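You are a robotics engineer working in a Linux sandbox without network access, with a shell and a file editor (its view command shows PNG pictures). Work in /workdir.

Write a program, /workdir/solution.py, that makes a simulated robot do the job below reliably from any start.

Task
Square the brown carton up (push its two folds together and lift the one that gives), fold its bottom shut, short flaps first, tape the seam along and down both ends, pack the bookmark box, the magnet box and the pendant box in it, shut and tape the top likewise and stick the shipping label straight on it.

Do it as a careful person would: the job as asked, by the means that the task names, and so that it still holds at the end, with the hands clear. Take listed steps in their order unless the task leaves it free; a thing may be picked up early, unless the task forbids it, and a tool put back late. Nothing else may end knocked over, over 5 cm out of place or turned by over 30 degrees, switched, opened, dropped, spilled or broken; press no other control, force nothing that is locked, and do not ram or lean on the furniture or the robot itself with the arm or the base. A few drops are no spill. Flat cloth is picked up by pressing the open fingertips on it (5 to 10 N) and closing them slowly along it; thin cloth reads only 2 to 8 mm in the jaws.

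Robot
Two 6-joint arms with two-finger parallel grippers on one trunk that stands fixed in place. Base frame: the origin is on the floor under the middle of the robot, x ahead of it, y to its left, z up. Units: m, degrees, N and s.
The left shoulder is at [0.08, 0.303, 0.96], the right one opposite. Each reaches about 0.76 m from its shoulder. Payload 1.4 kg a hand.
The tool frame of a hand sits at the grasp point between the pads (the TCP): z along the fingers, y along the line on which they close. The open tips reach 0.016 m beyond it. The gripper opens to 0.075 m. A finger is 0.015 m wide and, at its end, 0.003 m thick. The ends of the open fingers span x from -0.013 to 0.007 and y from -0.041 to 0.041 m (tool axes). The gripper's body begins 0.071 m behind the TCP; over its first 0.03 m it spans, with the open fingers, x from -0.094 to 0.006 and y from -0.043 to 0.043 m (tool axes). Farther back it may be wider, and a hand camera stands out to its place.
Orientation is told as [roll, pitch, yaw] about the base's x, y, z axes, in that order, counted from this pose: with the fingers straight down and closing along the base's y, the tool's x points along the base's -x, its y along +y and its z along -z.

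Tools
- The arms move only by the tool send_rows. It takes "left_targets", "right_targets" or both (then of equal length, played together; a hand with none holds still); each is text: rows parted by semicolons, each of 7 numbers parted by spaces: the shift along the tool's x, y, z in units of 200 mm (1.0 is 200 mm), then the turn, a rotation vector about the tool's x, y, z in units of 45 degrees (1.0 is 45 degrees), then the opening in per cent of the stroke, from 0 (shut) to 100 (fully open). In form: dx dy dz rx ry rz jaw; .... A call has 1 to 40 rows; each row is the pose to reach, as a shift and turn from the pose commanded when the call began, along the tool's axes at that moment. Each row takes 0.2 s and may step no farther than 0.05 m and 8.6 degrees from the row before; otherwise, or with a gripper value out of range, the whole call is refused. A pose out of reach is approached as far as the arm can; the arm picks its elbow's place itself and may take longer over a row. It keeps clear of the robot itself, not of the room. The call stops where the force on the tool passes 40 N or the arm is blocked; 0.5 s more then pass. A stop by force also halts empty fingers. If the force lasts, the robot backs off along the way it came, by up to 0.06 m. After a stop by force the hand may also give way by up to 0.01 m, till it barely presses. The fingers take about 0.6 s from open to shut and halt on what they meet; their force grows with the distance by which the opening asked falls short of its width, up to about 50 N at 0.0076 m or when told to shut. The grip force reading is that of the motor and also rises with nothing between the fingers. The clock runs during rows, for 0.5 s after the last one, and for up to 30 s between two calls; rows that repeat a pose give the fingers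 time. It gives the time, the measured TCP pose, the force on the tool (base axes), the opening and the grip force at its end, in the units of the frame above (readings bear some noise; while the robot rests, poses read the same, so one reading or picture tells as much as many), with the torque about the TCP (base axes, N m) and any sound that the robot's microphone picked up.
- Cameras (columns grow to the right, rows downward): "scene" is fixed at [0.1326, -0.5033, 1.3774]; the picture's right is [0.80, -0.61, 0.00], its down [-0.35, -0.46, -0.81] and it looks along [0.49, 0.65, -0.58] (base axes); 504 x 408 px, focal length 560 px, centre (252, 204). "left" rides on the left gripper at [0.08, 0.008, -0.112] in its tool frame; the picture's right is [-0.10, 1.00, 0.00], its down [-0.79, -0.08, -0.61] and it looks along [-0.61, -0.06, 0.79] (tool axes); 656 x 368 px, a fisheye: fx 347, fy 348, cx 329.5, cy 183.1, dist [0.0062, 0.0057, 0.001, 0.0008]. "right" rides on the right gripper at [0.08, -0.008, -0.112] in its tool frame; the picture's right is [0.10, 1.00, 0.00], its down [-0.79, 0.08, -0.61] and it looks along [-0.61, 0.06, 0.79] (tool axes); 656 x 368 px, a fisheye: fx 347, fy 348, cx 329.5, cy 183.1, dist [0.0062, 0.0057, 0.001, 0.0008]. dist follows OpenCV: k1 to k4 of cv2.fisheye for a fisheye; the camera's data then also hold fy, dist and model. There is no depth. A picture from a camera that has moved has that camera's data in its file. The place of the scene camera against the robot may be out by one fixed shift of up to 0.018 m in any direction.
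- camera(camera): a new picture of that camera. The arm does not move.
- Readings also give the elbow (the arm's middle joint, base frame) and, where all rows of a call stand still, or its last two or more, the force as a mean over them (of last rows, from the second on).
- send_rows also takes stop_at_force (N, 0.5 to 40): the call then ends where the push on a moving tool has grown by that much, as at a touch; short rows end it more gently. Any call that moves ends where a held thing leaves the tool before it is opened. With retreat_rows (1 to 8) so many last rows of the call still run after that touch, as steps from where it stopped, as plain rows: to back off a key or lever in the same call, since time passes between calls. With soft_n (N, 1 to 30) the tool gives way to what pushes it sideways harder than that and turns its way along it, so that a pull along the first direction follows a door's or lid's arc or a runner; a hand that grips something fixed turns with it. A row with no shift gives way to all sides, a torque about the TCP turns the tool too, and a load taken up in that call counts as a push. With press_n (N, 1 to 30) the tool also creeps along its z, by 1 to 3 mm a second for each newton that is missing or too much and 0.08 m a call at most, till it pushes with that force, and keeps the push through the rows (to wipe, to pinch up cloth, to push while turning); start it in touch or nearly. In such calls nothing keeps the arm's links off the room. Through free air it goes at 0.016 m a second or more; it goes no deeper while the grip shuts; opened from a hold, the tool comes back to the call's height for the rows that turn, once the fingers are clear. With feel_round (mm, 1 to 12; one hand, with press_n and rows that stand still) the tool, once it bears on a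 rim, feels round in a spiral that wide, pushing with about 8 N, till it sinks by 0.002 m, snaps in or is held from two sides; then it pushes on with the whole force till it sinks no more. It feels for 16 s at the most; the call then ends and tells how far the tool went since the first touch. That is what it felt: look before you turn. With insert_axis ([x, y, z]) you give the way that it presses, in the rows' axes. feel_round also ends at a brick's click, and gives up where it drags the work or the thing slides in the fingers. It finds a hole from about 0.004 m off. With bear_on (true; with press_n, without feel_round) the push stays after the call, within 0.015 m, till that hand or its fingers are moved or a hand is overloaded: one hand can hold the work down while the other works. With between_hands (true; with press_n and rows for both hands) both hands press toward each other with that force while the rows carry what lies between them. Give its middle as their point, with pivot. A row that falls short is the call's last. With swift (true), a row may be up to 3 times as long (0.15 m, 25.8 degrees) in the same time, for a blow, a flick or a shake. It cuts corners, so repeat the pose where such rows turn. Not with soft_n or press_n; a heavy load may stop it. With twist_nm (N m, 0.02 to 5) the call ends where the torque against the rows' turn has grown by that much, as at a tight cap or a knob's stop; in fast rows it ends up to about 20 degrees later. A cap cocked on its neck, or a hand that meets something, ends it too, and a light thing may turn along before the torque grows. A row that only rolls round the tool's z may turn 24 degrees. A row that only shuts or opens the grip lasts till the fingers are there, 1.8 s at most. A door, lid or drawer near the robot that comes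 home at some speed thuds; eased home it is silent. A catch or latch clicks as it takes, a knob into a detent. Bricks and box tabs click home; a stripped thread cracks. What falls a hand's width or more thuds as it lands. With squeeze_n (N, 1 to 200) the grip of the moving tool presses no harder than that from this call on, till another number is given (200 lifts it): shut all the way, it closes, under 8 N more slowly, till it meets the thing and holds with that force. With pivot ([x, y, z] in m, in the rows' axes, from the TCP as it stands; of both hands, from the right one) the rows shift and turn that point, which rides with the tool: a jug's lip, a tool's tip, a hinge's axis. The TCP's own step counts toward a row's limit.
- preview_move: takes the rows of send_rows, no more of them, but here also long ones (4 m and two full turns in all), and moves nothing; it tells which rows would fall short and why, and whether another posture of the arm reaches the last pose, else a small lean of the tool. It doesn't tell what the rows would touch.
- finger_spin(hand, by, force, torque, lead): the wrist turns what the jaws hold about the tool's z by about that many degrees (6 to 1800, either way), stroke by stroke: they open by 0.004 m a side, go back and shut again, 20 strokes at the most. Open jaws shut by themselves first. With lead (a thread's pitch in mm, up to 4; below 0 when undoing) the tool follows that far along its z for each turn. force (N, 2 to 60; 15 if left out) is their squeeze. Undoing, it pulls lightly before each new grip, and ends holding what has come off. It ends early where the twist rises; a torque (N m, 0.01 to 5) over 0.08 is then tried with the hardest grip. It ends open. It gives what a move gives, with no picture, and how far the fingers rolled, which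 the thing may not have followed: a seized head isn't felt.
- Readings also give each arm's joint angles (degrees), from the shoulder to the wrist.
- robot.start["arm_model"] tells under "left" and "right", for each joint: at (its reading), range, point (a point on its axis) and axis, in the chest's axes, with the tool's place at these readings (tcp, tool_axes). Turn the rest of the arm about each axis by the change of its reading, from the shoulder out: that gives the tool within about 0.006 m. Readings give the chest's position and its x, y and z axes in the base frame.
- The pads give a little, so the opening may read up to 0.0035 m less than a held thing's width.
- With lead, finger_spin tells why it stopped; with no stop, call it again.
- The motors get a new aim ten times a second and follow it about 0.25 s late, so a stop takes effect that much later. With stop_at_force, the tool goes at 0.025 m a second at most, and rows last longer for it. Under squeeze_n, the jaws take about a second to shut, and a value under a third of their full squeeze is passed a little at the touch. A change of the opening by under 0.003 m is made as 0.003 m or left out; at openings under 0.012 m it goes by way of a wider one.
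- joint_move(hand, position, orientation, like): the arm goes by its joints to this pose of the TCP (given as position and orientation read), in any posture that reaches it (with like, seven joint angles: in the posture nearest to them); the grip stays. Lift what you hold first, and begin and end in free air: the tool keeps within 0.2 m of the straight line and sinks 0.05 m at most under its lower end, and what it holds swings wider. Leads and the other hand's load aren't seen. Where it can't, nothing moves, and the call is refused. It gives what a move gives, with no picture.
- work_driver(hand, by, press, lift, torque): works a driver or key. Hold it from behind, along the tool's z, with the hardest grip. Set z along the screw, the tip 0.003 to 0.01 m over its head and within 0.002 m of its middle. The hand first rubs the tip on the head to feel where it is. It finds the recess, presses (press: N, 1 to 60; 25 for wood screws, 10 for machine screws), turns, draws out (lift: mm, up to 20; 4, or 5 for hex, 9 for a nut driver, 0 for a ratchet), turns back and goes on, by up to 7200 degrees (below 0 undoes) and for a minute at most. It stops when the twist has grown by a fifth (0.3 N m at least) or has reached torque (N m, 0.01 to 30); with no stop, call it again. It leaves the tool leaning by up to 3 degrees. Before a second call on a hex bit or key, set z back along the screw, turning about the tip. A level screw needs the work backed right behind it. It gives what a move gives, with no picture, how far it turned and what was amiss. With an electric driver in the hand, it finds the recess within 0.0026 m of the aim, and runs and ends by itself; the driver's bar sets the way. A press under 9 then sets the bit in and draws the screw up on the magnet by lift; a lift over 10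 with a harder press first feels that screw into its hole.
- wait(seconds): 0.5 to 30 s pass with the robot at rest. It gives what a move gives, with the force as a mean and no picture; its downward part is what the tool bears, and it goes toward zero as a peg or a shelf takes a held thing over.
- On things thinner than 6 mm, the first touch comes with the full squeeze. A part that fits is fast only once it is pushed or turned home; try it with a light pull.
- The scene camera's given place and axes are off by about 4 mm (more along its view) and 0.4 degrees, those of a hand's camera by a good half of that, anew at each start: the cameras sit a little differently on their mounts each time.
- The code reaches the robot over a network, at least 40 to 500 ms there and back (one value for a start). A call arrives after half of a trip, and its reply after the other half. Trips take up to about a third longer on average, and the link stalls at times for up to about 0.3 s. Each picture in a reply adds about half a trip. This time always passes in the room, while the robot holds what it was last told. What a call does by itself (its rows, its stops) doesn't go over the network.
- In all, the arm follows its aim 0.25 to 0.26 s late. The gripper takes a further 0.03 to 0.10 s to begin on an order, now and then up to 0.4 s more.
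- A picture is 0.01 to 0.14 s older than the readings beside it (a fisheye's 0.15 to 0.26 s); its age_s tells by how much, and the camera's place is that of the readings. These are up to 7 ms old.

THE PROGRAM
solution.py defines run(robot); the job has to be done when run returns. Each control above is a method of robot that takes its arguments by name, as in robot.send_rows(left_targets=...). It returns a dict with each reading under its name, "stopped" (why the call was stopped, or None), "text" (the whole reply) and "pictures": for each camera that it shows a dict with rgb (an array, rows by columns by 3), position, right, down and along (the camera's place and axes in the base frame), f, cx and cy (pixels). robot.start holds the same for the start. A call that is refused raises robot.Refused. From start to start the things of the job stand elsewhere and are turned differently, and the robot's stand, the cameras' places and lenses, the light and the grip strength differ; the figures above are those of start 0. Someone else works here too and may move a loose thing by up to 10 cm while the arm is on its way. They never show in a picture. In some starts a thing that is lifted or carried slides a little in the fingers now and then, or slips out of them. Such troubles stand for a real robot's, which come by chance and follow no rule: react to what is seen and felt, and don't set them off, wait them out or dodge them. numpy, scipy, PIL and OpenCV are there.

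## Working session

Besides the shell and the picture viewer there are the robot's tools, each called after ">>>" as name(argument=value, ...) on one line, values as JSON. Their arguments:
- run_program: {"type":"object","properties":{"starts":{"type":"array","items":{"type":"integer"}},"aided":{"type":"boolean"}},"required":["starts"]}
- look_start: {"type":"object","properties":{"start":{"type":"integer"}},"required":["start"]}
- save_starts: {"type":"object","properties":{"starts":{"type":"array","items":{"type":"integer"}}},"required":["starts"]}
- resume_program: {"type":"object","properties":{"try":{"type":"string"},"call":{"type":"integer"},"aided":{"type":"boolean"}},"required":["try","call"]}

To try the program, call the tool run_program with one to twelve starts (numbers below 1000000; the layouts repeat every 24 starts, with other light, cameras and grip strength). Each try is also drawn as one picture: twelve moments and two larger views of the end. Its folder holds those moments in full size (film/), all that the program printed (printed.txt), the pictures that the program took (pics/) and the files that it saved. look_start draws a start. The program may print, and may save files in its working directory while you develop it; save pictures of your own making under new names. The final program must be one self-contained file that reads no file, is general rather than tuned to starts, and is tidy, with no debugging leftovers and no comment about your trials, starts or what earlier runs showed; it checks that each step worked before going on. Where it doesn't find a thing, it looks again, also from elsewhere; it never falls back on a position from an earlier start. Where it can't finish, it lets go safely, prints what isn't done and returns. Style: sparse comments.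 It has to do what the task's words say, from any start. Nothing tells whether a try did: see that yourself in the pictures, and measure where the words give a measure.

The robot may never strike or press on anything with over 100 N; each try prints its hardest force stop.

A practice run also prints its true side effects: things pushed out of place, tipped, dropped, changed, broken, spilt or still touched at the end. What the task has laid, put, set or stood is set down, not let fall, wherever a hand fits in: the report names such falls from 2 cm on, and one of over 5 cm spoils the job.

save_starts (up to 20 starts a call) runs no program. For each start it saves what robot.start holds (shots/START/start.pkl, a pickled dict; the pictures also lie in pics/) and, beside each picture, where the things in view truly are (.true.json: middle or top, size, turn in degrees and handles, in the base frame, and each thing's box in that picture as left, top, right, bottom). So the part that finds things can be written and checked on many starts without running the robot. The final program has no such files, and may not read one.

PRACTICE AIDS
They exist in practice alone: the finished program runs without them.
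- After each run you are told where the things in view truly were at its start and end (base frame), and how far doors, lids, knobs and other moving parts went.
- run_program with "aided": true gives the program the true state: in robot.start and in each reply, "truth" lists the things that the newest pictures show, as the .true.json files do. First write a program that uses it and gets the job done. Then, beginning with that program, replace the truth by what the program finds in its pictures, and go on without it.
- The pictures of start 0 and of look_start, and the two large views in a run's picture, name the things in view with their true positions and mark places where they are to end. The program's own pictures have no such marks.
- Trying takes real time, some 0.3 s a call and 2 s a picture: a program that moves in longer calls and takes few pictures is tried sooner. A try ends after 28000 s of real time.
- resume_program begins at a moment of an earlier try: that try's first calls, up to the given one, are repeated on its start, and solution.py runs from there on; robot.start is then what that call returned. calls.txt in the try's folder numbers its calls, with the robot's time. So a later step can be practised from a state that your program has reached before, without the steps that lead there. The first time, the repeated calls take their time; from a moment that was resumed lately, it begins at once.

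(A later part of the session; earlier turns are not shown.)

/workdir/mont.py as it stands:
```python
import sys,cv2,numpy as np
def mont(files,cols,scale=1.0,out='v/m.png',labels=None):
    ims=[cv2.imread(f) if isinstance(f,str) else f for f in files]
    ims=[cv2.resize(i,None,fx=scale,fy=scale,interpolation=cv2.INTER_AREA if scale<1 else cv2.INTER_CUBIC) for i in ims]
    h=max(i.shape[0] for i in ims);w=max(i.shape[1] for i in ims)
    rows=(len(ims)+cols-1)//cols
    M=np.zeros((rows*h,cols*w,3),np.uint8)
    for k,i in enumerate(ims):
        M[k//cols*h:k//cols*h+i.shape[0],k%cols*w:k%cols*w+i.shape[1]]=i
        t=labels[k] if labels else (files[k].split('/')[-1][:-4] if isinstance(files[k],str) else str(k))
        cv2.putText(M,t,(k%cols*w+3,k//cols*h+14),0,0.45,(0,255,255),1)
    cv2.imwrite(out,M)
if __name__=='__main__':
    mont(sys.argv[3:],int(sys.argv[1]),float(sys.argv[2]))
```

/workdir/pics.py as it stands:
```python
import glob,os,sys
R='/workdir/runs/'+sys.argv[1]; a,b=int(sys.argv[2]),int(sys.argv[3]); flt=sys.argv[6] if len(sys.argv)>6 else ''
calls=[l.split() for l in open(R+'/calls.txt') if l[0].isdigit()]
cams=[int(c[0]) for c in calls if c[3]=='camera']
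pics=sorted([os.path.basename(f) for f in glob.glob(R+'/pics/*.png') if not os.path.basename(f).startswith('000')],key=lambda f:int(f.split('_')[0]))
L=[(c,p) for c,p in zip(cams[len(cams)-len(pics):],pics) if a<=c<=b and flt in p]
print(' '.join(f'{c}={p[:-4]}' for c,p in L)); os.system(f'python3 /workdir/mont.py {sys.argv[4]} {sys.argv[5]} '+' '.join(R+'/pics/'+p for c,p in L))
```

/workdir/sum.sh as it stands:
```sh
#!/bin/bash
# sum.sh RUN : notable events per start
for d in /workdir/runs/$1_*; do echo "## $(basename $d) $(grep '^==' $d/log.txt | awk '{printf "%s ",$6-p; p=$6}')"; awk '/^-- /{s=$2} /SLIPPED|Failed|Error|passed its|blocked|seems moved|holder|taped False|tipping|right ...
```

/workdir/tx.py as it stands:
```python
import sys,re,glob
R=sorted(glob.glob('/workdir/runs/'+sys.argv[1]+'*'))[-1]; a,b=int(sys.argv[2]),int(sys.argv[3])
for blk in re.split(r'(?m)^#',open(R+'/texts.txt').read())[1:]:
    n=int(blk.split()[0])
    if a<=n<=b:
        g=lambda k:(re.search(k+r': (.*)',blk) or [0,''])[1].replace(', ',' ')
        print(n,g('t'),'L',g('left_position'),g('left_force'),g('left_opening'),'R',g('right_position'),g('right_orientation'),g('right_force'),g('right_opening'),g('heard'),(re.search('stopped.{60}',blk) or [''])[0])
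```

>>> run_program(starts=[71,54,58,55], aided=true)

```text
start 71: the program ran to its end; ended at 1601 s after 854 calls; force stops 0; side effects: none; picture: runs/095_start71/film.png
truly, at the start (base frame, m): brown carton middle [0.471, -0.139, 0.742], turned -85.0 degrees; bookmark box middle [0.508, 0.138, 0.751], turned 102.0 degrees; brown carton inside top [0.426, -0.142, 0.818], turned -85.0 degrees; magnet box middle [0.399, 0.131, 0.755], turned -82.0 degrees; pendant box middle [0.64, -0.086, 0.757], turned 145.0 degrees; shipping label middle [0.681, 0.124, 0.815], turned -113.0 degrees; brown carton left bottom flap middle [0.383, -0.111, 0.748], turned to 0.0 degrees (shut 90.0, open 0.0); brown carton front bottom flap middle [0.382, -0.146, 0.742], turned to 0.0 degrees (shut 90.0, open 0.0); brown carton left wall middle [0.468, -0.104, 0.748], turned to 2.0 degrees (shut 90.0, open 0.0); brown carton back bottom flap middle [0.395, -0.296, 0.751], turned to 0.0 degrees (shut 90.0, open 0.0); brown carton right bottom flap middle [0.402, -0.33, 0.744], turned to -0.0 degrees (shut 90.0, open 0.0); brown carton back wall middle [0.484, -0.288, 0.751], turned to 178.0 degrees (shut 90.0, open 0.0); brown carton left top flap middle [0.553, -0.096, 0.748], turned to 0.0 degrees (shut 90.0, open 0.0); brown carton right wall middle [0.487, -0.323, 0.744], turned to 2.0 degrees (shut 90.0, open 0.0); brown carton front top flap middle [0.559, -0.131, 0.742], turned to 0.0 degrees (shut 90.0, open 0.0); brown carton back top flap middle [0.572, -0.28, 0.751], turned to 0.0 degrees (shut 90.0, open 0.0)
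truly, at the end (base frame, m): brown carton middle [0.521, -0.13, 0.792], turned -90.0 degrees; shipping label middle [0.416, -0.138, 0.845], turned -177.0 degrees; brown carton right top flap middle [0.445, -0.204, 0.839], turned to 90.0 degrees (shut 90.0, open 0.0); brown carton back top flap middle [0.406, -0.131, 0.843], turned to 90.3 degrees (shut 90.0, open 0.0); brown carton right wall middle [0.445, -0.242, 0.792], turned to 89.7 degrees (shut 90.0, open 0.0); brown carton front top flap middle [0.483, -0.13, 0.843], turned to 90.0 degrees (shut 90.0, open 0.0); brown carton back wall middle [0.368, -0.131, 0.792], turned to 90.3 degrees (shut 90.0, open 0.0); brown carton left top flap middle [0.444, -0.057, 0.839], turned to 90.0 degrees (shut 90.0, open 0.0); red tape gun middle [0.553, -0.567, 0.769], turned -3.0 degrees; label feeder middle [0.705, 0.114, 0.777], turned -113.0 degrees
truly, parts that move: brown carton left bottom flap turns from 90 (shut) to 0 (open) degrees: 0 at the start, 0 to 130.7 on the way, 89.7 at the end; brown carton front bottom flap turns from 90 (shut) to 0 (open) degrees: 0 at the start, -1.5 to 90.3 on the way, 90 at the end; brown carton left wall turns from 90 (shut) to 0 (open) degrees: 2 at the start, 2 to 135 on the way, 89.7 at the end; brown carton back bottom flap turns from 90 (shut) to 0 (open) degrees: 0 at the start, -1.5 to 90.3 on the way, 90 at the end; brown carton right bottom flap turns from 90 (shut) to 0 (open) degrees: -0 at the start, -0 to 136.7 on the way, 89.7 at the end; brown carton back wall turns from 90 (shut) to 0 (open) degrees: 178 at the start, 45 to 178 on the way, 90.3 at the end; brown carton left top flap turns from 90 (shut) to 0 (open) degrees: 0 at the start, 0 to 135.1 on the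 way, 90 at the end; brown carton right wall turns from 90 (shut) to 0 (open) degrees: 2 at the start, 2 to 135 on the way, 89.7 at the end

start 54: the program ran to its end; ended at 759 s after 476 calls; force stops 0; side effects: none; picture: runs/095_start54/film.png
truly, at the start (base frame, m): brown carton middle [0.463, -0.002, 0.742], turned -78.0 degrees; bookmark box middle [0.568, 0.233, 0.751], turned -91.0 degrees; brown carton inside top [0.419, -0.012, 0.818], turned -78.0 degrees; magnet box middle [0.447, 0.265, 0.755], turned 39.0 degrees; pendant box middle [0.676, -0.068, 0.757], turned 87.0 degrees; shipping label middle [0.728, 0.212, 0.815], turned -67.0 degrees; brown carton back bottom flap middle [0.408, -0.168, 0.751], turned to 0.0 degrees (shut 90.0, open 0.0); brown carton front bottom flap middle [0.376, -0.021, 0.742], turned to 0.0 degrees (shut 90.0, open 0.0); brown carton left bottom flap middle [0.372, 0.014, 0.748], turned to 0.0 degrees (shut 90.0, open 0.0); brown carton right bottom flap middle [0.419, -0.201, 0.744], turned to -0.0 degrees (shut 90.0, open 0.0); brown carton back wall middle [0.494, -0.149, 0.751], turned to 178.0 degrees (shut 90.0, open 0.0); brown carton left wall middle [0.455, 0.032, 0.748], turned to 2.0 degrees (shut 90.0, open 0.0); brown carton right wall middle [0.502, -0.183, 0.744], turned to 2.0 degrees (shut 90.0, open 0.0); brown carton back top flap middle [0.581, -0.13, 0.751], turned to 0.0 degrees (shut 90.0, open 0.0); brown carton front top flap middle [0.549, 0.017, 0.742], turned to 0.0 degrees (shut 90.0, open 0.0); brown carton left top flap middle [0.538, 0.05, 0.748], turned to 0.0 degrees (shut 90.0, open 0.0)
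truly, at the end (base frame, m): brown carton middle [0.387, -0.134, 0.866], turned -84.0 degrees; bookmark box middle [0.568, 0.233, 0.751], turned -91.0 degrees; brown carton inside top [0.464, -0.126, 0.911], turned -84.0 degrees; magnet box middle [0.447, 0.265, 0.755], turned 39.0 degrees; pendant box middle [0.437, -0.336, 0.757], turned 59.0 degrees; shipping label middle [0.728, 0.212, 0.815], turned -67.0 degrees; brown carton right bottom flap middle [0.474, -0.202, 0.914], turned to 88.7 degrees (shut 90.0, open 0.0); brown carton front bottom flap middle [0.418, -0.131, 0.94], turned to 53.2 degrees (shut 90.0, open 0.0); brown carton right wall middle [0.476, -0.24, 0.866], turned to 87.7 degrees (shut 90.0, open 0.0); brown carton back bottom flap middle [0.51, -0.126, 0.94], turned to 53.2 degrees (shut 90.0, open 0.0); label feeder middle [0.752, 0.221, 0.777], turned -67.0 degrees; brown carton left bottom flap middle [0.455, -0.055, 0.914], turned to 88.7 degrees (shut 90.0, open 0.0); brown carton right top flap middle [0.476, -0.24, 0.782], turned to 0.0 degrees (shut 90.0, open 0.0); brown carton back wall middle [0.541, -0.123, 0.866], turned to 92.3 degrees (shut 90.0, open 0.0); brown carton front top flap middle [0.388, -0.134, 0.778], turned to 1.5 degrees (shut 90.0, open 0.0); brown carton left wall middle [0.452, -0.017, 0.866], turned to 87.7 degrees (shut 90.0, open 0.0)
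truly, parts that move: brown carton back bottom flap turns from 90 (shut) to 0 (open) degrees: 0 at the start, -0.5 to 90.3 on the way, 53.2 at the end; brown carton front bottom flap turns from 90 (shut) to 0 (open) degrees: 0 at the start, -1 to 90.3 on the way, 53.2 at the end; brown carton left bottom flap turns from 90 (shut) to 0 (open) degrees: 0 at the start, 0 to 136.7 on the way, 88.7 at the end; brown carton right bottom flap turns from 90 (shut) to 0 (open) degrees: -0 at the start, -0 to 134.2 on the way, 88.7 at the end; brown carton back wall turns from 90 (shut) to 0 (open) degrees: 178 at the start, 45 to 178 on the way, 92.3 at the end; brown carton left wall turns from 90 (shut) to 0 (open) degrees: 2 at the start, 2 to 135 on the way, 87.7 at the end; brown carton right wall turns from 90 (shut) to 0 (open) degrees: 2 at the start, 2 to 135 on the way, 87.7 at the end; brown carton back top flap turns from 90 (shut) to 0 (open) degrees: 0 at the start, 0 to 7.9 on the way, 0.5 at the end

start 58: the program ran to its end; ended at 395 s after 263 calls; force stops 0; side effects: none; picture: runs/095_start58/film.png
truly, at the start (base frame, m): brown carton middle [0.495, -0.102, 0.742], turned -81.0 degrees; bookmark box middle [0.375, 0.253, 0.751], turned 161.0 degrees; brown carton inside top [0.451, -0.109, 0.818], turned -81.0 degrees; magnet box middle [0.38, 0.098, 0.755], turned -7.0 degrees; pendant box middle [0.673, -0.086, 0.757], turned -177.0 degrees; shipping label middle [0.54, 0.227, 0.815], turned -113.0 degrees; label feeder middle [0.564, 0.217, 0.777], turned -113.0 degrees; brown carton left bottom flap middle [0.405, -0.081, 0.748], turned to 0.0 degrees (shut 90.0, open 0.0); brown carton left wall middle [0.489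, -0.067, 0.748], turned to 2.0 degrees (shut 90.0, open 0.0); brown carton front bottom flap middle [0.407, -0.116, 0.742], turned to 0.0 degrees (shut 90.0, open 0.0); brown carton left top flap middle [0.573, -0.053, 0.748], turned to 0.0 degrees (shut 90.0, open 0.0); brown carton right bottom flap middle [0.442, -0.298, 0.744], turned to -0.0 degrees (shut 90.0, open 0.0); red tape gun middle [0.507, -0.419, 0.769], turned -7.0 degrees; brown carton back bottom flap middle [0.432, -0.264, 0.751], turned to 0.0 degrees (shut 90.0, open 0.0); brown carton front top flap middle [0.583, -0.087, 0.742], turned to 0.0 degrees (shut 90.0, open 0.0); brown carton back wall middle [0.52, -0.25, 0.751], turned to 178.0 degrees (shut 90.0, open 0.0)
truly, at the end (base frame, m): brown carton middle [0.451, -0.193, 0.755], turned -85.0 degrees; bookmark box middle [0.375, 0.253, 0.751], turned 161.0 degrees; magnet box middle [0.38, 0.098, 0.755], turned -7.0 degrees; pendant box middle [0.346, -0.338, 0.757], turned 94.0 degrees; shipping label middle [0.54, 0.227, 0.815], turned -113.0 degrees; brown carton back bottom flap middle [0.369, -0.22, 0.91], turned to 0.3 degrees (shut 90.0, open 0.0); brown carton right bottom flap middle [0.379, -0.321, 0.845], turned to 0.1 degrees (shut 90.0, open 0.0); brown carton right wall middle [0.464, -0.313, 0.843], turned to 75.8 degrees (shut 90.0, open 0.0); brown carton left bottom flap middle [0.359, -0.099, 0.822], turned to -0.0 degrees (shut 90.0, open 0.0); brown carton back wall middle [0.457, -0.213, 0.907], turned to 104.2 degrees (shut 90.0, open 0.0); red tape gun middle [0.446, -0.503, 0.769], turned 39.0 degrees; brown carton left wall middle [0.444, -0.092, 0.82], turned to 75.8 degrees (shut 90.0, open 0.0); brown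 carton right top flap middle [0.549, -0.306, 0.84], turned to -0.0 degrees (shut 90.0, open 0.0); brown carton front bottom flap middle [0.362, -0.201, 0.758], turned to 0.2 degrees (shut 90.0, open 0.0); brown carton back top flap middle [0.546, -0.205, 0.904], turned to 0.3 degrees (shut 90.0, open 0.0); brown carton left top flap middle [0.528, -0.084, 0.817], turned to 0.0 degrees (shut 90.0, open 0.0)
truly, parts that move: brown carton left bottom flap turns from 90 (shut) to 0 (open) degrees: 0 at the start, 0 to 0 on the way, -0 at the end; brown carton left wall turns from 90 (shut) to 0 (open) degrees: 2 at the start, 2 to 135 on the way, 75.8 at the end; brown carton front bottom flap turns from 90 (shut) to 0 (open) degrees: 0 at the start, 0 to 0.2 on the way, 0.2 at the end; brown carton left top flap turns from 90 (shut) to 0 (open) degrees: 0 at the start, 0 to 0 on the way, 0 at the end; brown carton right bottom flap turns from 90 (shut) to 0 (open) degrees: -0 at the start, -0 to 0.1 on the way, 0.1 at the end; brown carton back bottom flap turns from 90 (shut) to 0 (open) degrees: 0 at the start, 0 to 0.3 on the way, 0.3 at the end; brown carton front top flap turns from 90 (shut) to 0 (open) degrees: 0 at the start, 0 to 4.6 on the way, 1.6 at the end; brown carton back wall turns from 90 (shut) to 0 (open) degrees: 178 at the start, 45 to 178 on the way, 104.2 at the end

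start 55: the program ran to its end; ended at 1287 s after 766 calls; force stops 0; side effects: none; picture: runs/095_start55/film.png
truly, at the start (base frame, m): brown carton middle [0.463, -0.038, 0.742], turned -65.0 degrees; bookmark box middle [0.497, 0.217, 0.751], turned -86.0 degrees; brown carton inside top [0.423, -0.056, 0.818], turned -65.0 degrees; magnet box middle [0.415, 0.173, 0.755], turned -87.0 degrees; pendant box middle [0.624, 0.085, 0.757], turned -85.0 degrees; shipping label middle [0.593, 0.274, 0.815], turned -87.0 degrees; brown carton left bottom flap middle [0.371, -0.041, 0.748], turned to 0.0 degrees (shut 90.0, open 0.0); brown carton front bottom flap middle [0.383, -0.075, 0.742], turned to 0.0 degrees (shut 90.0, open 0.0); brown carton left wall middle [0.449, -0.006, 0.748], turned to 2.0 degrees (shut 90.0, open 0.0); brown carton left top flap middle [0.526, 0.03, 0.748], turned to 0.0 degrees (shut 90.0, open 0.0); brown carton back bottom flap middle [0.445, -0.211, 0.751], turned to 0.0 degrees (shut 90.0, open 0.0); label feeder middle [0.619, 0.275, 0.777], turned -87.0 degrees; brown carton front top flap middle [0.544, -0.001, 0.742], turned to 0.0 degrees (shut 90.0, open 0.0); brown carton right bottom flap middle [0.463, -0.241, 0.744], turned to -0.0 degrees (shut 90.0, open 0.0); brown carton back wall middle [0.526, -0.174, 0.751], turned to 178.0 degrees (shut 90.0, open 0.0); brown carton right wall middle [0.541, -0.206, 0.744], turned to 2.0 degrees (shut 90.0, open 0.0)
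truly, at the end (base frame, m): brown carton middle [0.521, -0.128, 0.792], turned -92.0 degrees; shipping label middle [0.411, -0.139, 0.845], turned 178.0 degrees; brown carton right top flap middle [0.442, -0.2, 0.839], turned to 90.0 degrees (shut 90.0, open 0.0); brown carton back top flap middle [0.406, -0.125, 0.843], turned to 90.3 degrees (shut 90.0, open 0.0); brown carton right wall middle [0.441, -0.238, 0.792], turned to 89.9 degrees (shut 90.0, open 0.0); brown carton front top flap middle [0.483, -0.127, 0.843], turned to 90.1 degrees (shut 90.0, open 0.0); brown carton back wall middle [0.367, -0.124, 0.792], turned to 90.1 degrees (shut 90.0, open 0.0); brown carton left top flap middle [0.446, -0.052, 0.839], turned to 90.0 degrees (shut 90.0, open 0.0); label feeder middle [0.619, 0.275, 0.777], turned -87.0 degrees; brown carton left wall middle [0.448, -0.014, 0.792], turned to 89.9 degrees (shut 90.0, open 0.0); red tape gun middle [0.597, -0.433, 0.769], turned 15.0 degrees
truly, parts that move: brown carton left bottom flap turns from 90 (shut) to 0 (open) degrees: 0 at the start, 0 to 138.2 on the way, 89.7 at the end; brown carton front bottom flap turns from 90 (shut) to 0 (open) degrees: 0 at the start, -1.5 to 90.3 on the way, 90 at the end; brown carton left wall turns from 90 (shut) to 0 (open) degrees: 2 at the start, 2 to 135 on the way, 89.9 at the end; brown carton left top flap turns from 90 (shut) to 0 (open) degrees: 0 at the start, 0 to 134.3 on the way, 90 at the end; brown carton back bottom flap turns from 90 (shut) to 0 (open) degrees: 0 at the start, -1.5 to 90.3 on the way, 90 at the end; brown carton front top flap turns from 90 (shut) to 0 (open) degrees: 0 at the start, -1.9 to 90.3 on the way, 90.1 at the end; brown carton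 right bottom flap turns from 90 (shut) to 0 (open) degrees: -0 at the start, -0 to 133.4 on the way, 89.7 at the end; brown carton back wall turns from 90 (shut) to 0 (open) degrees: 178 at the start, 45 to 178 on the way, 90.1 at the end
```

```bash
cd /workdir; ./sum.sh 095 | cut -c1-260; for s in 54 58; do echo == $s; tail -40 runs/095_start$s/printed.txt | cut -c1-230; done
```

```text
## 095_start54 64 42 52 21 109 
 1: SLIPPED gun [ 0.529 -0.501 0.812]
 4: holder right [0.006 0.047]
 5: taped False kb=53 fb=53 lb=89 lW=88 rb=89
 5: taped False kb=53 fb=53 lb=89 lW=88 rb=89
 5: !#445 {'heard': 'thud', 'stopped in row 9 (right hand)': 'the held thing left the tool; the commanded pose is now the measured
 5: SLIPPED gun [ 0.568 -0.482 1.018]
 5: dev.Failed: the tape gun is not to be seen
## 095_start55 64 37 56 21 170 54 46 49 19 32 110 60 16 30 2 
 4: holder None [0.01 0.054]
 4: holder right [0.012 0.057]
 10: holder right [0.009 0.05 ]
 11: taped False kb=90 kt=90 fb=90 ft=90 lb=90 lt=90 lW=90 rb=90 rt=90
## 095_start58 65 38 55 
 3: dev.Failed: the carton does not stand up
## 095_start71 64 26 59 57 118 62 87 44 32 30 90 136 16 31 2 
 2: seems moved (0.03169178243934516, 0.5017589643817927)
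 4: holder right [0.009 0.051]
 6: !#423 {'right hand out of reach, approached as far as the arm can': "row 2 (row 2: the arm would meet the robot's body; short 
 10: holder left [ 0.004 -0.007]
 11: taped False kb=90 kt=53 fb=90 ft=52 lb=90 lt=87 lW=90 rb=90 rt=87
 11: SLIPPED gun [ 0.519 -0.56 0.809]
== 54
== 58
```

```bash
cd /workdir && cat sl.sh; ls runs/095_start58 | head -30; W=220 ./sl.sh 095 58 2 | tail -25; W=220 ./sl.sh 095 58 3
```

```text
#!/bin/bash
# sl.sh RUN START STEP
awk "/^-- $3 /,/^== $3 /" /workdir/runs/$1_start$2/log.txt | grep -v "${X:-zzzz}" | sed 's/  */ /g' | cut -c1-${W:-170} | head -${T:-40}
calls.txt
film
film.png
log.txt
pics
printed.txt
solution.py
state_0.pkl
state_1.pkl
state_2.pkl
texts.txt
[#127 191s] (2, 7) | l p=[0.481 0.028 0.757] e=[ -5. 15. -10.] F=[-2.5 6.5 1.4] o=0.0 | r p=[ 0.546 -0.345 0.76 ] e=[ 8. -17. -5.] F=[ 2.9 -6.2 0.6] o=0.0
 lW=2
[#129 193s] (8, np.float64(8.0)) | l p=[0.481 0.028 0.757] e=[ -6. 17. -12.] F=[-2.2 7.3 0.5] o=0.0 | r p=[ 0.545 -0.344 0.774] e=[ 9. -19. -7.] F=[ 1.1 -6.6 -1.1] o=0.0
 lW=2
[#131 195s] (8, np.float64(12.5)) | l p=[0.48 0.027 0.757] e=[ -9. 29. -22.] F=[-2.4 11.1 0.2] o=0.0 | r p=[ 0.544 -0.342 0.775] e=[ 15. -31. -10.] F=[ 4.3 -11.4 -0.6] o=0.0
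 lW=2
[#133 197s] (8, np.float64(17.0)) | l p=[0.481 0.025 0.759] e=[-11. 39. -31.] F=[-4.2 13.8 -1.2] o=0.0 | r p=[ 0.543 -0.34 0.776] e=[ 21. -41. -14.] F=[ 2.8 -14.7 -0.2] o=0.0
 lW=8
[#135 198s] (8, np.float64(21.5)) | l p=[0.482 0.024 0.76 ] e=[-12. 50. -42.] F=[-2.4 17.2 -0.8] o=0.0 | r p=[ 0.543 -0.338 0.776] e=[ 28. -52. -20.] F=[ 1.7 -17.8 0.5] o=0.0
 lW=8
[#137 200s] (8, np.float64(26.0)) | l p=[0.482 0.023 0.761] e=[-13. 60. -53.] F=[-4.8 22.4 -1.3] o=0.0 | r p=[ 0.541 -0.336 0.775] e=[ 33. -62. -26.] F=[ 5.5 -22.1 2.2] o=0.0
 lW=8
[#139 203s] (35, 7) | l p=[0.481 0.029 0.756] e=[ -4. 15. -10.] F=[-0.1 5.6 0.7] o=0.0 | r p=[ 0.541 -0.32 0.839] e=[ 8. -16. -5.] F=[ 1.6 -5.7 0.6] o=0.0
 lW=33
[#141 206s] (86, 3) | l p=[0.482 0.031 0.756] e=[ 0. 5. -1.] F=[-2.1 2.1 1.4] o=0.0 | r p=[ 0.524 -0.211 0.907] e=[ 5. -3. 2.] F=[ 3.6 -2.1 5.4] o=0.0
 lW=86
[#143 208s] (86, 1.5) | l p=[0.477 0.036 0.76 ] e=[-3. 5. -5.] F=[ 1.3 0.2 -1.6] o=0.0 | r p=[ 0.525 -0.212 0.907] e=[ 3. -2. 2.] F=[-2.2 -1.4 0.3] o=0.0
 lW=84
[#145 211s] (86, 2.5) | l p=[ 0.491 -0.024 0.765] e=[-1. 7. -3.] F=[-2. 4.3 1.2] o=0.0 | r p=[ 0.535 -0.272 0.906] e=[ 4. -4. 1.] F=[-1.5 -1.1 1.2] o=0.0
 lW=84
 fit right [-12.4 0.3 -1.2 -2.2 -2.8] 0.99
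 fit left [ 7.2 2.8 0.1 -3.5 -2.7] 0.73
 carton true-in-frame [ 1. -10. 79.] yaw -0.3 z-axis [0. 0. 1.] lW=92 | b 6 7 -0.7 | m 9 3 0.2 | p 9 12 -1.0 | gun 11 6 0.9
 cpu 2
== 2 done at call 158, 251 s
-- 3 standing it bottom up 02:32:08
 pitches [[30, 30, 30, 28, 25, 20, 20, 20], [30, 30, 30, 28, 25, 20, 20, 20]]
[#161 258s] squeezed | l p=[ 0.448 -0.024 0.828] e=[ -3. 14. -11.] F=[-2.3 6.6 -0.5] o=0.0 | r p=[ 0.484 -0.264 0.831] e=[ 7. -13. -6.] F=[ 0.5 -5.6 -0.6] o=0.0
 carton true-in-frame [ 17. -20. 79.] yaw -0.3 z-axis [0. 0. 1.] lW=92 | b 6 7 -0.7 | m 9 3 0.2 | p 9 12 -1.0 | gun 11 6 0.9
[#163 262s] top | l p=[ 0.435 -0.028 0.962] e=[ 1. 0. -0.] F=[-1.3 -0.6 -1.2] o=0.0 | r p=[ 0.452 -0.244 0.959] e=[ 1. -1. -0.] F=[ 2. 0. -1.2] o=0.0
 fit right [29.2 28. 8.1 -0.3 -1.3] 0.63
 fit left [ 13.4 18.7 8.1 -20.2 0.2] 0.41
 merit 77.32
 fit right [22.8 75. 8.2 -0.9 -0.5] 0.96
 fit left [29. 74.1 8.1 -2.7 -1.4] 0.73
 merit 79.76
 fit right [ 20.2 -49. 0.6 2.5 0.1] 0.68
 fit left [ -5.6 -35. -3.9 -16.4 0.1] 0.32
 merit 77.89
 fit right [-4.8 -1.3 0.4 -1.9 -1.2] 0.69
 fit left [ 3. -3.5 -0.8 -3.8 -2.7] 0.87
 merit 80.84
 carton true-in-frame [ 1. -8. 79.] yaw -0.2 z-axis [0. 0. 1.] lW=92 | b 6 7 -0.7 | m 9 3 0.2 | p 9 12 -1.0 | gun 11 6 0.9
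 fit left [ 3.9 3. 0.3 -3.3 -1.2] 0.82
 fit right [-7. -2.3 0.1 -1.3 -2.4] 0.95
 pitches [[30, 30, 30, 28, 25, 20, 20, 20], [30, 30, 30, 28, 25, 20, 20, 20]]
[#187 294s] squeezed | l p=[ 0.442 -0.042 0.828] e=[-1. 12. -9.] F=[-2.2 5.8 -0.6] o=0.0 | r p=[ 0.477 -0.282 0.83 ] e=[ 5. -11. -5.] F=[ 1.9 -4.8 -0.6] o=0.0
 carton true-in-frame [ 17. -12. 79.] yaw -0.8 z-axis [-0. 0. 1.] lW=92 | b 6 7 -0.7 | m 9 3 0.2 | p 9 12 -1.0 | gun 11 6 0.9
[#189 297s] top | l p=[ 0.431 -0.035 0.959] e=[ 1. 0. -1.] F=[-1.1 0.1 -1.8] o=0.0 | r p=[ 0.449 -0.255 0.957] e=[ 1. -0. -1.] F=[ 0. 0.1 -1.1] o=0.0
 fit right [46.3 27.7 8.1 -0.2 -0.7] 0.62
 fit left [ 19.6 19.2 7.7 -14.4 -0. ] 0.38
 merit 76.7
 fit right [39.9 74.9 8.2 -1.3 -0.6] 0.93
 fit left [46.5 73.6 7.9 -2.9 -1. ] 0.70
 merit 79.39
 fit right [ 21.8 -48.1 1.1 1.3 1.1] 0.64
 fit left [ -9. -32.3 -5.1 -15.4 0.3] 0.26
 merit 77.75
 fit right [-5.6 -0.1 0.5 -2. -1.3] 0.69
 fit left [ 2.3 -2. -0.6 -3.5 -3.2] 0.89
 merit 80.87
 carton true-in-frame [ 1. -8. 79.] yaw -0.5 z-axis [-0. 0. 1.] lW=92 | b 6 7 -0.7 | m 9 3 0.2 | p 9 12 -1.0 | gun 11 6 0.9
 fit left [ 4. 2.3 -0.1 -3.5 -1.2] 0.87
 fit right [-6.5 -2. 0.3 -1.4 -2.3] 0.98
 pitches [[30, 30, 30, 28, 25, 20, 20, 20], [30, 30, 30, 28, 25, 20, 20, 20]]
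```

```bash
cd /workdir && W=220 ./sl.sh 095 54 5
```

```text
-- 5 taping its bottom 02:35:42
 travel off right None [0.007 1.282] [-0. -0.004 0.005]
 fit left [ 5. 2.1 1.4 0. -0.5] 0.76
 steadying (0.0446, 86) [ 0.003 -0.047 -16.513 50.206 -49.509]
 true lat 1 (mine -0) tilt 90 (mine 90.5) handle lat 1 (mine -2) low 125
 roll [133. -1. 128.] [0.013 1.803 2.4 ] 
 roll [118. 2. 131.] [5.078 1.083 2.1 ] 
 true lat -1 (mine 2) tilt 91 (mine 90.8) handle lat -4 (mine -1) low 116
 roll [136. 4. 132.] [-1.39 1.791 1.2 ] 
 roll [119. 3. 132.] [4.985 1.189 0.1 ] 
 true lat -19 (mine 3) tilt 90 (mine 90.8) handle lat -19 (mine 0) low 116
 roll [134. -1. 129.] [-0.855 -0.848 0.6 ] 
 roll [118. -0. 129.] [ 2.751 0.728 -0.5 ] 
 true lat 11 (mine -0) tilt 90 (mine 90.4) handle lat 12 (mine -1) low 114
 roll [134. 4. 133.] [-0.573 2.04 1.3 ] rip
 roll [118. 3. 130.] [ 3.087 -1.898 1.6 ] 
 true lat -32 (mine 3) tilt 90 (mine 90.8) handle lat -33 (mine 0) low 115
 roll [132. -1. 128.] [ 0.286 -1.822 -0.3 ] 
 roll [117. 1. 130.] [5.521 0.153 1.7 ] 
 roll [116. 2. 130.] [ 5.195 -1.83 1.5 ] 
 true lat 27 (mine 2) tilt 90 (mine 90.6) handle lat 27 (mine 0) low 115
 true lat 27 (mine 2) tilt 90 (mine 90.6) handle lat 27 (mine 0) low 115
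 !#327 {'heard': 'snap'}
 roll [141. 4. 284.] [-0.905 -1.646 -1.5 ] snap
 taped False kb=53 fb=53 lb=89 lW=88 rb=89
 fit left [ 6.9 -13.7 4.8 0. -0.8] 0.69
 fit right [-9.7 -4.3 -2.6 -0. 0.3] 1.00
 tape left 0/8 [0.327 0.335 0.339 0.351]
 tape right 1/15 [0.336 0.335 0.354 0.343]
 tape right 0/13 [0.332 0.235 0.267 0.339]
 tape right 3/12 [0.372 0.371 0.372 0.326]
 travel off right None [0.007 1.117] [ 0. -0.005 0.005]
 fit left [ 2.8 1.4 -0.5 0. -0.7] 0.77
 steadying (0.0446, 86) [ -0.017 -0.053 -27.145 54.284 -43.727]
 true lat -4 (mine 1) tilt 88 (mine 90.3) handle lat 5 (mine -0) low 122
 roll [133. 1. 128.] [0.484 1.451 0.6 ] 
 roll [117. 1. 130.] [5.247 0.049 0.6 ] 
 roll [116. 2. 130.] [5.358 0.136 1.9 ] 
 true lat -9 (mine 2) tilt 88 (mine 90.5) handle lat -1 (mine 1) low 109
 roll [134. 4. 130.] [-0.31 0.744 0.4 ] 
```

```bash
cd /workdir && T=100 W=220 X="fit\|merit" ./sl.sh 095 58 3 | tail -18; python3 pics.py 095_start58 158 166 3 1.0; ls runs/095_start58/pics | sed -n 30,80p | tr '\n' ' '
```

```text
 carton true-in-frame [ 1. -8. 79.] yaw -0.5 z-axis [-0. 0. 1.] lW=92 | b 6 7 -0.7 | m 9 3 0.2 | p 9 12 -1.0 | gun 11 6 0.9
 pitches [[30, 30, 30, 28, 25, 20, 20, 20], [30, 30, 30, 28, 25, 20, 20, 20]]
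[#213 330s] squeezed | l p=[ 0.441 -0.059 0.828] e=[ -3. 17. -15.] F=[-2.5 7.8 -1. ] o=0.0 | r p=[ 0.478 -0.297 0.832] e=[ 9. -14. -6.] F=[-0.4 -5.4 0.5] o=0.0
 carton true-in-frame [ 35. -16. 79.] yaw 0.5 z-axis [0. 0. 1.] lW=92 | b 6 7 -0.7 | m 9 3 0.2 | p 9 12 -1.0 | gun 11 6 0.9
[#215 333s] top | l p=[ 0.432 -0.047 0.963] e=[ 1. 0. -2.] F=[ 0.1 -1.6 -0.5] o=0.0 | r p=[ 0.446 -0.259 0.96 ] e=[-0. -0. -0.] F=[-0.2 -0.9 -1.2] o=0.0
 carton true-in-frame [ 2. -9. 79.] yaw -0.3 z-axis [0. 0. 1.] lW=92 | b 6 7 -0.7 | m 9 3 0.2 | p 9 12 -1.0 | gun 11 6 0.9
 pitches [[30, 30, 30, 28, 25, 20, 20, 20], [30, 30, 30, 28, 25, 20, 20, 20]]
[#239 367s] squeezed | l p=[ 0.443 -0.094 0.828] e=[-1. 10. -8.] F=[-3.1 6.1 0.3] o=0.0 | r p=[ 0.48 -0.334 0.83 ] e=[ 5. -10. -5.] F=[ 1.7 -4.6 -0.3] o=0.0
 carton true-in-frame [-31. -50. 91.] yaw -4.1 z-axis [0.02 0.1 0.99] lW=90 | b 6 7 -0.7 | m 9 3 0.2 | p 14 13 -4.0 | gun 11 6 0.9
[#241 370s] top | l p=[ 0.431 -0.059 0.958] e=[ 1. 0. -1.] F=[ 0.2 -0.2 0. ] o=0.0 | r p=[ 0.452 -0.282 0.957] e=[ 1. -0. -0.] F=[ 2.9 -1.3 0.4] o=0.0
 carton true-in-frame [ 16. -14. 91.] yaw 0.1 z-axis [0.02 0.11 0.99] lW=76 | b 6 7 -0.7 | m 9 3 0.2 | p 14 13 -4.0 | gun 11 6 0.9
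Traceback (most recent call last):
 File "/workdir/dev.py", line 94, in devrun
 File "/workdir/src/m_job.py", line 527, in attempt
 File "/workdir/src/m_job.py", line 226, in stand_up
dev.Failed: the carton does not stand up
[#262 395s] END | l p=[ 0.307 -0.098 0.996] e=[ 0. 1. -0.] F=[ 1.6 -1.2 0. ] o=0.0 | r p=[ 0.416 -0.424 0.974] e=[-2. 0. 0.] F=[-1.8 0.3 -0.4] o=0.0
 carton true-in-frame [ 22. -16. 91.] yaw 1.8 z-axis [0.02 0.11 0.99] lW=76 | b 6 7 -0.7 | m 9 3 0.2 | p 14 13 -4.0 | gun 11 6 0.9
158=183_scene 163=188_scene
046_right.png 050_right.json 050_right.png 054_right.json 054_right.png 057_right.json 057_right.png 061_right.json 061_right.png 065_right.json 065_right.png 069_right.json 069_right.png 072_right.json 072_right.png 076_right.json 076_right.png 078_scene.json 078_scene.png 079_scene.json 079_scene.png 084_right.json 084_right.png 087_right.json 087_right.png 092_right.json 092_right.png 102_right.json 102_right.png 106_right.json 106_right.png 121_left.json 121_left.png 124_right.json 124_right.png 125_scene.json 125_scene.png 128_scene.json 128_scene.png 150_scene.json 150_scene.png 152_scene.json 152_scene.png 154_scene.json 154_scene.png 156_scene.json 156_scene.png 158_scene.json 158_scene.png 160_scene.json 160_scene.png 
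```

View /workdir/v/m.png

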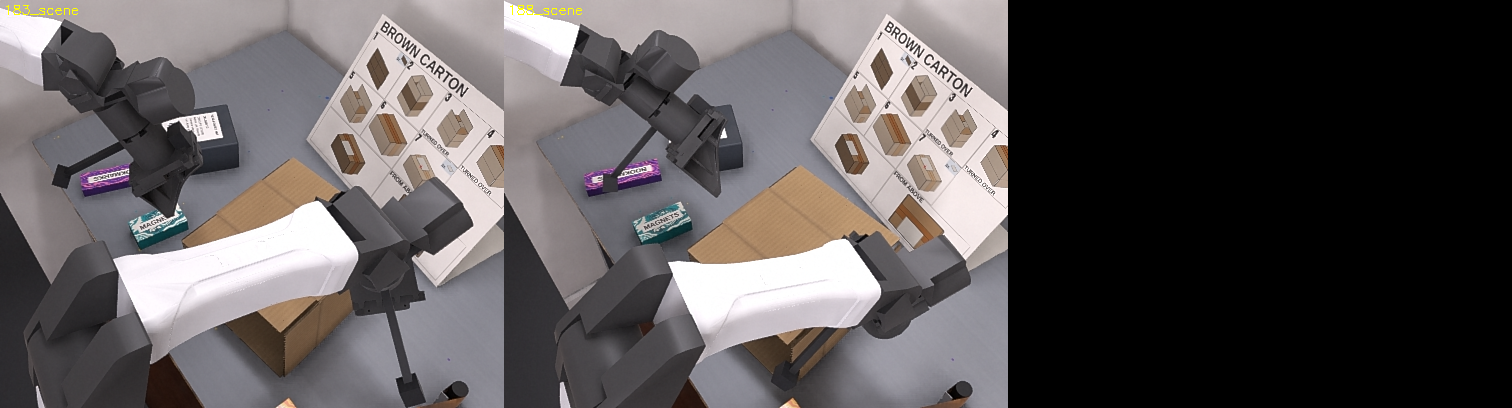

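```bash
cd /workdir && cat dev.py; cat src/i_poses.py | sed -n 1,110p; python3 tx.py 095_start58 159 163 | cut -c1-700; grep -l "" runs/*_start58/log.txt
```

```text
# development loader: everything in src/ in one namespace, plus logging against the truth
import glob, pickle, json, os, sys, time, atexit, traceback
os.environ['OMP_NUM_THREADS']=os.environ['OPENBLAS_NUM_THREADS']='1'
for _f in sorted(glob.glob('/workdir/src/*.py')):
    exec(compile(open(_f).read(), _f, 'exec'))
cv2.setNumThreads(1)
np.set_printoptions(precision=3, suppress=True, linewidth=170)
KNOWN={}
def to_rpy(R): return Rotation.from_matrix(R @ DOWN).as_euler("xyz", degrees=True)
FORMS=[None,TUBE,TALL,UPTURNED,OPEN,SHUT,AJAR[UPTURNED],AJAR[SHUT],LYING]
def truth(reply):
    t = reply.get('truth') or []
    if isinstance(t, dict): t = t['things']
    d = {x['name'].replace('brown carton ', ''): x for x in t}
    KNOWN.update(d); return d
def start_truth(n):
    T = {}
    for s in (n % 24, n % 24 + 24):
        for c in ('scene', 'left', 'right'):
            f = f'/workdir/shots/{s}/pics/000_{c}.true.json'
            if os.path.exists(f):
                for t in json.load(open(f))['things']: T[t['name'].replace('brown carton ', '')] = t
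    return T
def angles(d=None):
    d=KNOWN if d is None else d
    return ' '.join(f"{''.join(w[0] if w!='back' else 'k' for w in k.split()[:-1])}{'W' if k.endswith('wall') else ''}={v['now']:.0f}" for k, v in sorted(d.items()) if k=='left wall' or 'flap' in k and abs(v['now'])>2)
def kframe(d=None):
    d=KNOWN if d is None else d
    l,r=vec(*d['left wall']['centre']),vec(*d['right wall']['centre'])
    u=unit(r-l); v=-unit(d['left wall']['axis']); v=unit(v-u*(u@v))
    return pose((l+r)/2,np.c_[u,v,np.cross(u,v)])
def err(T,t,per=360,dy=0):
    if T is None: return 'NONE'
    if t is None: return '(%.0f %.0f %.0f)'%(T[0,3]*1000,T[1,3]*1000,heading(T[:3,0]))
    return '%.0f %.0f %.1f'%(*(T[:2,3]-t['centre'][:2])*1000,wrap(heading(T[:3,0])-t['yaw']-dy,per))
def keep(v,name):
    pickle.dump(v.__dict__,open(name+'.pkl','wb')); cv2.imwrite(name+'.png',v.rgb[...,::-1])
def load(f):
    v=View.__new__(View); v.__dict__=pickle.load(open(f,'rb')); return v
def ortho(v,T,xr,yr,res=0.0005,grid=0.02):
    xs=np.arange(xr[0],xr[1],res);ys=np.arange(yr[1],yr[0],-res)
    P=np.stack([*np.meshgrid(xs,ys),np.zeros((len(ys),len(xs)))],-1)
    uv=v.project(apply(T,P)).astype(np.float32)
    return cv2.remap(v.rgb[...,::-1],uv[...,0],uv[...,1],cv2.INTER_CUBIC).copy()
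class Counted:
    # counts calls, keeps the truth and the replies' texts
    def __init__(self,robot,n0=0):
        self._r=robot; self.n=n0; self.start=robot.start; self.Refused=robot.Refused; self.txt=open('texts.txt','w'); truth(robot.start)
    def __getattr__(self,name):
        def call(**kw):
            self.n+=1
            r=getattr(self._r,name)(**kw); truth(r)
            odd={k:v for k,v in r.items() if not k.startswith(('left_','right_','chest')) and 'joints allow' not in k and k not in('t','stopped','text','pictures','truth','arm_model','stops so far') and v!='rip'}
            if r.get('stopped'): odd['stopped']=r['stopped']
            if name!='camera': self.txt.write(f'#{self.n} {name} '+r['text']+'\n'); self.txt.flush()
            if odd and name!='camera': print(f'   !#{self.n}',str(odd)[:200])
            return r
        return call
def st(rig, tag='', hands=HANDS):
    s = f"[#{rig.robot.n} {rig.last['t']:.0f}s] {tag}"
    for h in hands:
        s += f" | {h[0]} p={rig.at[h][:3,3]} e={((rig.at[h][:3, 3] - rig.cmd[h][:3, 3]) * 1000).round(0)} F={rig.force(h)} o={rig.opening(h)*1000:.1f}"
    print(s)
def save(job,tag):
    r=job.rig.robot; job.rig.robot=None; job.rig.__dict__.pop('seen',None)
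    pickle.dump((r.n,{k:(FORMS.index(v) if k=='form' else v) for k,v in job.__dict__.items() if k!='rig'},job.rig.__dict__,dict(KNOWN)),open(f'state_{tag}.pkl','wb')); job.rig.robot=r
    print(f'== {tag} done at call {r.n}, {job.rig.last["t"]:.0f} s')
def begin(robot,cls,resume=None):
    sys.stdout=open('log.txt','w',buffering=1)
    if not resume: return cls(Counted(robot))
    n,a,b,known=pickle.load(open(f'/workdir/runs/{resume[0]}/state_{resume[1]}.pkl','rb'))
    job=cls.__new__(cls); job.__dict__.update(a); job.rig=Rig.__new__(Rig); job.rig.__dict__.update(b); job.rig.robot=Counted(robot,n); KNOWN.update(known)
    if isinstance(job.form,int): job.form=FORMS[job.form]
    return job
def report(job):
    s='   '
    K=KNOWN
    if job.carton is not None and job.form is None: s+='flat '+err(job.carton,K.get('brown carton'))
    elif job.carton is not None:
        try:
            T=kframe(); d=apply(inv(job.carton),T[:3,3])*1000
            s+='carton true-in-frame %s yaw %.1f z-axis %s'%(d.round(0),wrap(heading(T[:3,0])-heading(job.carton[:3,0]),180),T[:3,2].round(2))
        except Exception as e: s+=repr(e)
    s+=' '+angles()+' | '+' '.join(k[0]+' '+err(T,K.get(k+' box'),90)+' |' for k,T in job.boxes.items())+' gun '+err(job.gun,K.get('red tape gun'))
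    print(s)
def devrun(robot,resume=None,upto=99,before=None):
    job=begin(robot,Job,resume); job.report=None; del job.report
    first=0 if not resume else int(resume[1])+1
    try:
        if before: before(job)
        for i,(name,step) in enumerate(job.steps()):
            if first<=i<=upto:
                t=time.process_time(); print('--',i,name,time.strftime('%H:%M:%S'))
                job.attempt(step); job.rig.look('scene'); report(job); print('   cpu %.0f'%(time.process_time()-t)); save(job,str(i))
    except Exception:
        print('\n'.join(l for l in traceback.format_exc().splitlines() if l.startswith('  File') or not l.startswith(' '))[-700:]); st(job.rig,'END'); job.rig.look('scene'); report(job)
    return job
def picview(png,cast=None):
    d=json.load(open(png[:-4]+'.json')); d['rgb']=cv2.imread(png)[...,::-1]
    return View(d,cast)
def runviews(run,rig):
    # (name, view) for every picture of a run, posed as the rig would
    import re
    R=sorted(glob.glob('/workdir/runs/'+run+'*'))[-1]; reads=[]
    for blk in re.split(r'(?m)^#',open(R+'/texts.txt').read())[1:]:
        g=lambda k:eval(re.search(k+r': (.*)',blk)[1])
        reads.append({h:(pose(g(h+'_position'),from_rpy(g(h+'_orientation'))),g(h+'_opening')) for h in HANDS})
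    for f in sorted(glob.glob(R+'/pics/*.png'),key=lambda f:int(os.path.basename(f).split('_')[0])):
        cam=f[:-4].split('_')[-1]
        if cam=='scene': continue
        d=json.load(open(f[:-4]+'.json')); d['rgb']=cv2.imread(f)[...,::-1]
        r=min(reads,key=lambda r:norm(apply(r[cam][0],(0.08,-0.008*MIRROR[cam],-0.112))-d['position']))
        for h in HANDS: rig.read[h]=r[h][0]; rig.at[h]=rig.corrected(h,r[h][0]); rig.last[h+'_opening']=r[h][1]
        yield os.path.basename(f)[:-4],rig.look(cam,d)
def loadjob(run,tag):
    n,a,b,known=pickle.load(open(sorted(glob.glob('/workdir/runs/'+run+'*'))[-1]+f'/state_{tag}.pkl','rb'))
    job=Job.__new__(Job); job.__dict__.update(a); job.rig=Rig.__new__(Rig); job.rig.__dict__.update(b); KNOWN.update(known)
    if isinstance(job.form,int): job.form=FORMS[job.form]
    return job
def overlay(v,P,name):
    im=v.rgb[...,::-1].copy(); im[v.hidden>0.5]//=2
    for u in v.project(P): cv2.circle(im,(int(round(u[0]*16)),int(round(u[1]*16))),12,(0,255,0),-1,shift=4)
    cv2.imwrite(name,im)
def surveyed(run,start):
    # calibrate offline on the survey pictures of a run
    class R: pass
    r=R(); r.start=pickle.load(open(f'/workdir/shots/{start%24}/start.pkl','rb')); rig=Rig(r)
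    named=list(runviews(f'{run}_start{start}',rig))[:26]; views=[v for _,v in named]
    T,ok=adjust(rig,views[:22],spot_flat(views[:3]))
    for v in views: rig.repose(v)
    return rig,named,T
def true_roller(job):
    job.rig.look('scene'); g=KNOWN['red tape gun']; c,h=vec(*g['centre']),vec(*g['handles'][0])
    K=kframe(); mid=K[:3,3]; C=job.carton
    G=job.rig.at['right']@inv(WORKING); mine=math.degrees(math.acos(G[2,2]))
    lat=(c-mid)@C[:3,1]+0.14*sin(g['tilt']-90)
    return 'true lat %.0f (mine %.0f) tilt %d (mine %.1f) handle lat %.0f (mine %.0f) low %.0f'%(lat*1000,job.roller()[1]*1000,g['tilt'],mine,(h-mid)@C[:3,1]*1000,apply(inv(C)@G,(-0.086,-0.018,0.029))[1]*1000,(g['foot_top_z'][0]-TABLE)*1000)
_tr=true_roller
def true_roller(job):
    try: return _tr(job)
    except KeyError: return 'no truth'
# ---------------------------------------------------------------- hand poses
# A carton frame lies on the table; its x runs along the seam to the robot's right, its y away from the robot.

TIP = vec(-0.003, 0, 0.016)
FOLD_TILT = {"left": 30, "right": 24}
FOLD_CORNER = {"left": 0.0028, "right": 0.0023}
FLOOR = 0.011


def up(T, height):
    return shifted(T, EZ * height)


def tip_at(point, R, spot=TIP):
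    return pose(point - R @ spot, R)


def inward(C, hand):
    return -MIRROR[hand] * C[:3, 0]


def end_axes(C, hand, tilt, pitch, skew=0.0):
    """Shut fingers at the hand's end of the carton, tilted away from it and pitched toward the robot."""
    upright = aim(inward(C, hand) * sin(tilt) - EZ * cos(tilt), -C[:3, 1])
    return rot(EZ, -MIRROR[hand] * skew) @ rot(C[:3, 0], pitch) @ upright


def at_fold(C, hand, along, height, extra_tilt=0.0):
    R = end_axes(C, hand, FOLD_TILT[hand] + extra_tilt, 20, 12)
    corner = (0.007, 0.003 * np.sign(R[:, 1] @ inward(C, hand)), 0.016)
    return tip_at(apply(C, (along, 0, height + FOLD_CORNER[hand])), R, corner)


def fold_at(angle):
    """Where the right fold stands, along and over the flat carton, with the end walls at this angle."""
    return 0.11 + 0.15 * cos(angle), 0.15 * (sin(angle) - sin(2))


def before_fold(C, hand, height, angle=2):
    along, raised = (FOLD_A - 0.011, 0) if hand == "left" else vec(0.016, 0) + fold_at(angle)
    return at_fold(C, hand, along, raised + height)


def on_flat(hand, along, across, pitch):
    """The shut fingers on top of the flat carton, in its frame."""
    return tip_at((along, across, np.interp(along, (FOLD_A, 0.04), (0.0068, 0.0122)) + 0.002), end_axes(np.eye(4), hand, 35, pitch))


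def leaving_fold(C):
    return [at_fold(C, "left", along, height, 5) for along, height in ((-0.135, 0.04), (-0.17, 0.1), (-0.26, 0.16))]


def on_ridge(C, angle, force):
    """The right fingers on the raised fold while the end walls stand at this angle."""
    point = apply(C, (0.1145 + 0.15 * cos(angle), 0, 0.007 + 0.15 * sin(angle)))
    slant = max(0, 115 - angle)
    push = -(EZ * cos(slant) + C[:3, 0] * sin(slant)) * force
    return pushing("right", tip_at(point, end_axes(C, "right", -40, 28), (-0.003, 0, 0.003)), (push, point))


def on_end(C, hand, across, height, pitch, force=0.0, off=0.0, weight=0.0):
    """One fingertip on an end wall; two of them make a hinge."""
    R, n = end_axes(C, hand, 37, pitch, 3), inward(C, hand)
    point = apply(C, (0, across, height)) - n * (HALF_L + off)
    T = tip_at(point, R, TIP + (0, 0.003 * np.sign(R[:, 1] @ n), 0))
    return pushing(hand, T, (n * force + EZ * weight / 2, point))


def racking(E, hand, shear, force=0.0, off=0.0):
    """A fingertip beside the middle of an end wall of the standing tube, whose long walls run askew by this angle."""
    s = MIRROR[hand]
    T = on_end(E @ pose(s * 0.11 * vec(cos(shear) - 1, sin(shear), 0)), hand, s * 0.035, 0.115, 22, off=off)
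    point = apply(T, TIP)
    return pushing(hand, T, (unit((E[:3, 3] - point) * (1, 1, 0)) * force, point))


FINGER_RIDGES = np.vstack([chain((x, s * 0.003, 0.016), (back, s * 0.0143, -0.025), 21) - TIP
                           for x, back in ((0.006, 0.008), (-0.012, -0.05)) for s in (-1, 1)])


def on_flap(hand, hinge, inside, angle, radius, R, force=0.0, off=0.0):
    """The fingers against the outside of a flap that has turned inward by this angle."""
    outside, outward = EZ * sin(angle) - inside * cos(angle), inside * sin(angle) + EZ * cos(angle)
    ridges = FINGER_RIDGES @ R.T
    deepest = (ridges[ridges @ outward < 0.075 - radius] @ outside).min()
    point = hinge + outward * radius + outside * (0.0035 + off)
    return pushing(hand, tip_at(point - outside * deepest, R), (-outside * force, point))


def on_short_flap(C, hand, deck, angle, force=0.0, off=0.0):
    n = inward(C, hand)
    R = end_axes(C, hand, np.interp(angle, (0, 60, 110, 140), (30, 25, 14, 3)), 20)
    return on_flap(hand, apply(C, (0, -0.012, deck - 0.0065)) - n * 0.11, n, angle, 0.057, R, force, off)


def on_long_flap(C, hand, deck, angle, force=0.0, off=0.0):
    """The left hand pushes the near flap, the right hand hooks the far one."""
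    s = MIRROR[hand]
    R = end_axes(C, hand, 36, np.interp(angle, (0, 70), (33, 20)))
    hinge = apply(C, (s * np.interp(angle, (30, 80), (0, 0.012)), s * 0.075, deck - 0.0022))
    return on_flap(hand, hinge, -s * C[:3, 1], angle, 0.057, R, force, off)


def astride(C, height, force=0.0, along=-0.07):
    """The open left fingers on both long flaps."""
    point = apply(C, (along, 0, height))
    return pushing("left", tip_at(point, aim(C[:3, 0] - EZ, -C[:3, 0]), (0.007, 0, 0.016)), (-EZ * force, point))


def steadying(C, height, style, force=0.0):
159 253.9 L [0.4361 0.0059 0.8133] [-2.3 2.2 0.4] 0.0 R [0.4968 -0.3411 0.9804] [-14.9 -22.8 63.1] [-1.2 -0.2 -0.5] 0.0  
160 256.1 L [0.436 0.006 0.8131] [-2.4 1.3 0.9] 0.0 R [0.482 -0.2937 0.8306] [35.9 -27.7 7.3] [-2.3 0.7 1.5] 0.0  
161 258.5 L [0.4408 -0.0243 0.8206] [-2.3 6.6 -0.5] 0.0 R [0.4756 -0.2661 0.8282] [37.6 -27.3 7.0] [0.5 -5.6 -0.6] 0.0  
162 261.9 L [0.4285 -0.028 0.9576] [-1.3 -0.6 -1.2] 0.0 R [0.4428 -0.2464 0.9553] [42.1 -21.4 2.2] [2.0 0.0 -1.2] 0.0  
runs/072_start58/log.txt
runs/073_start58/log.txt
runs/074_start58/log.txt
runs/075_start58/log.txt
runs/083_start58/log.txt
runs/095_start58/log.txt
```

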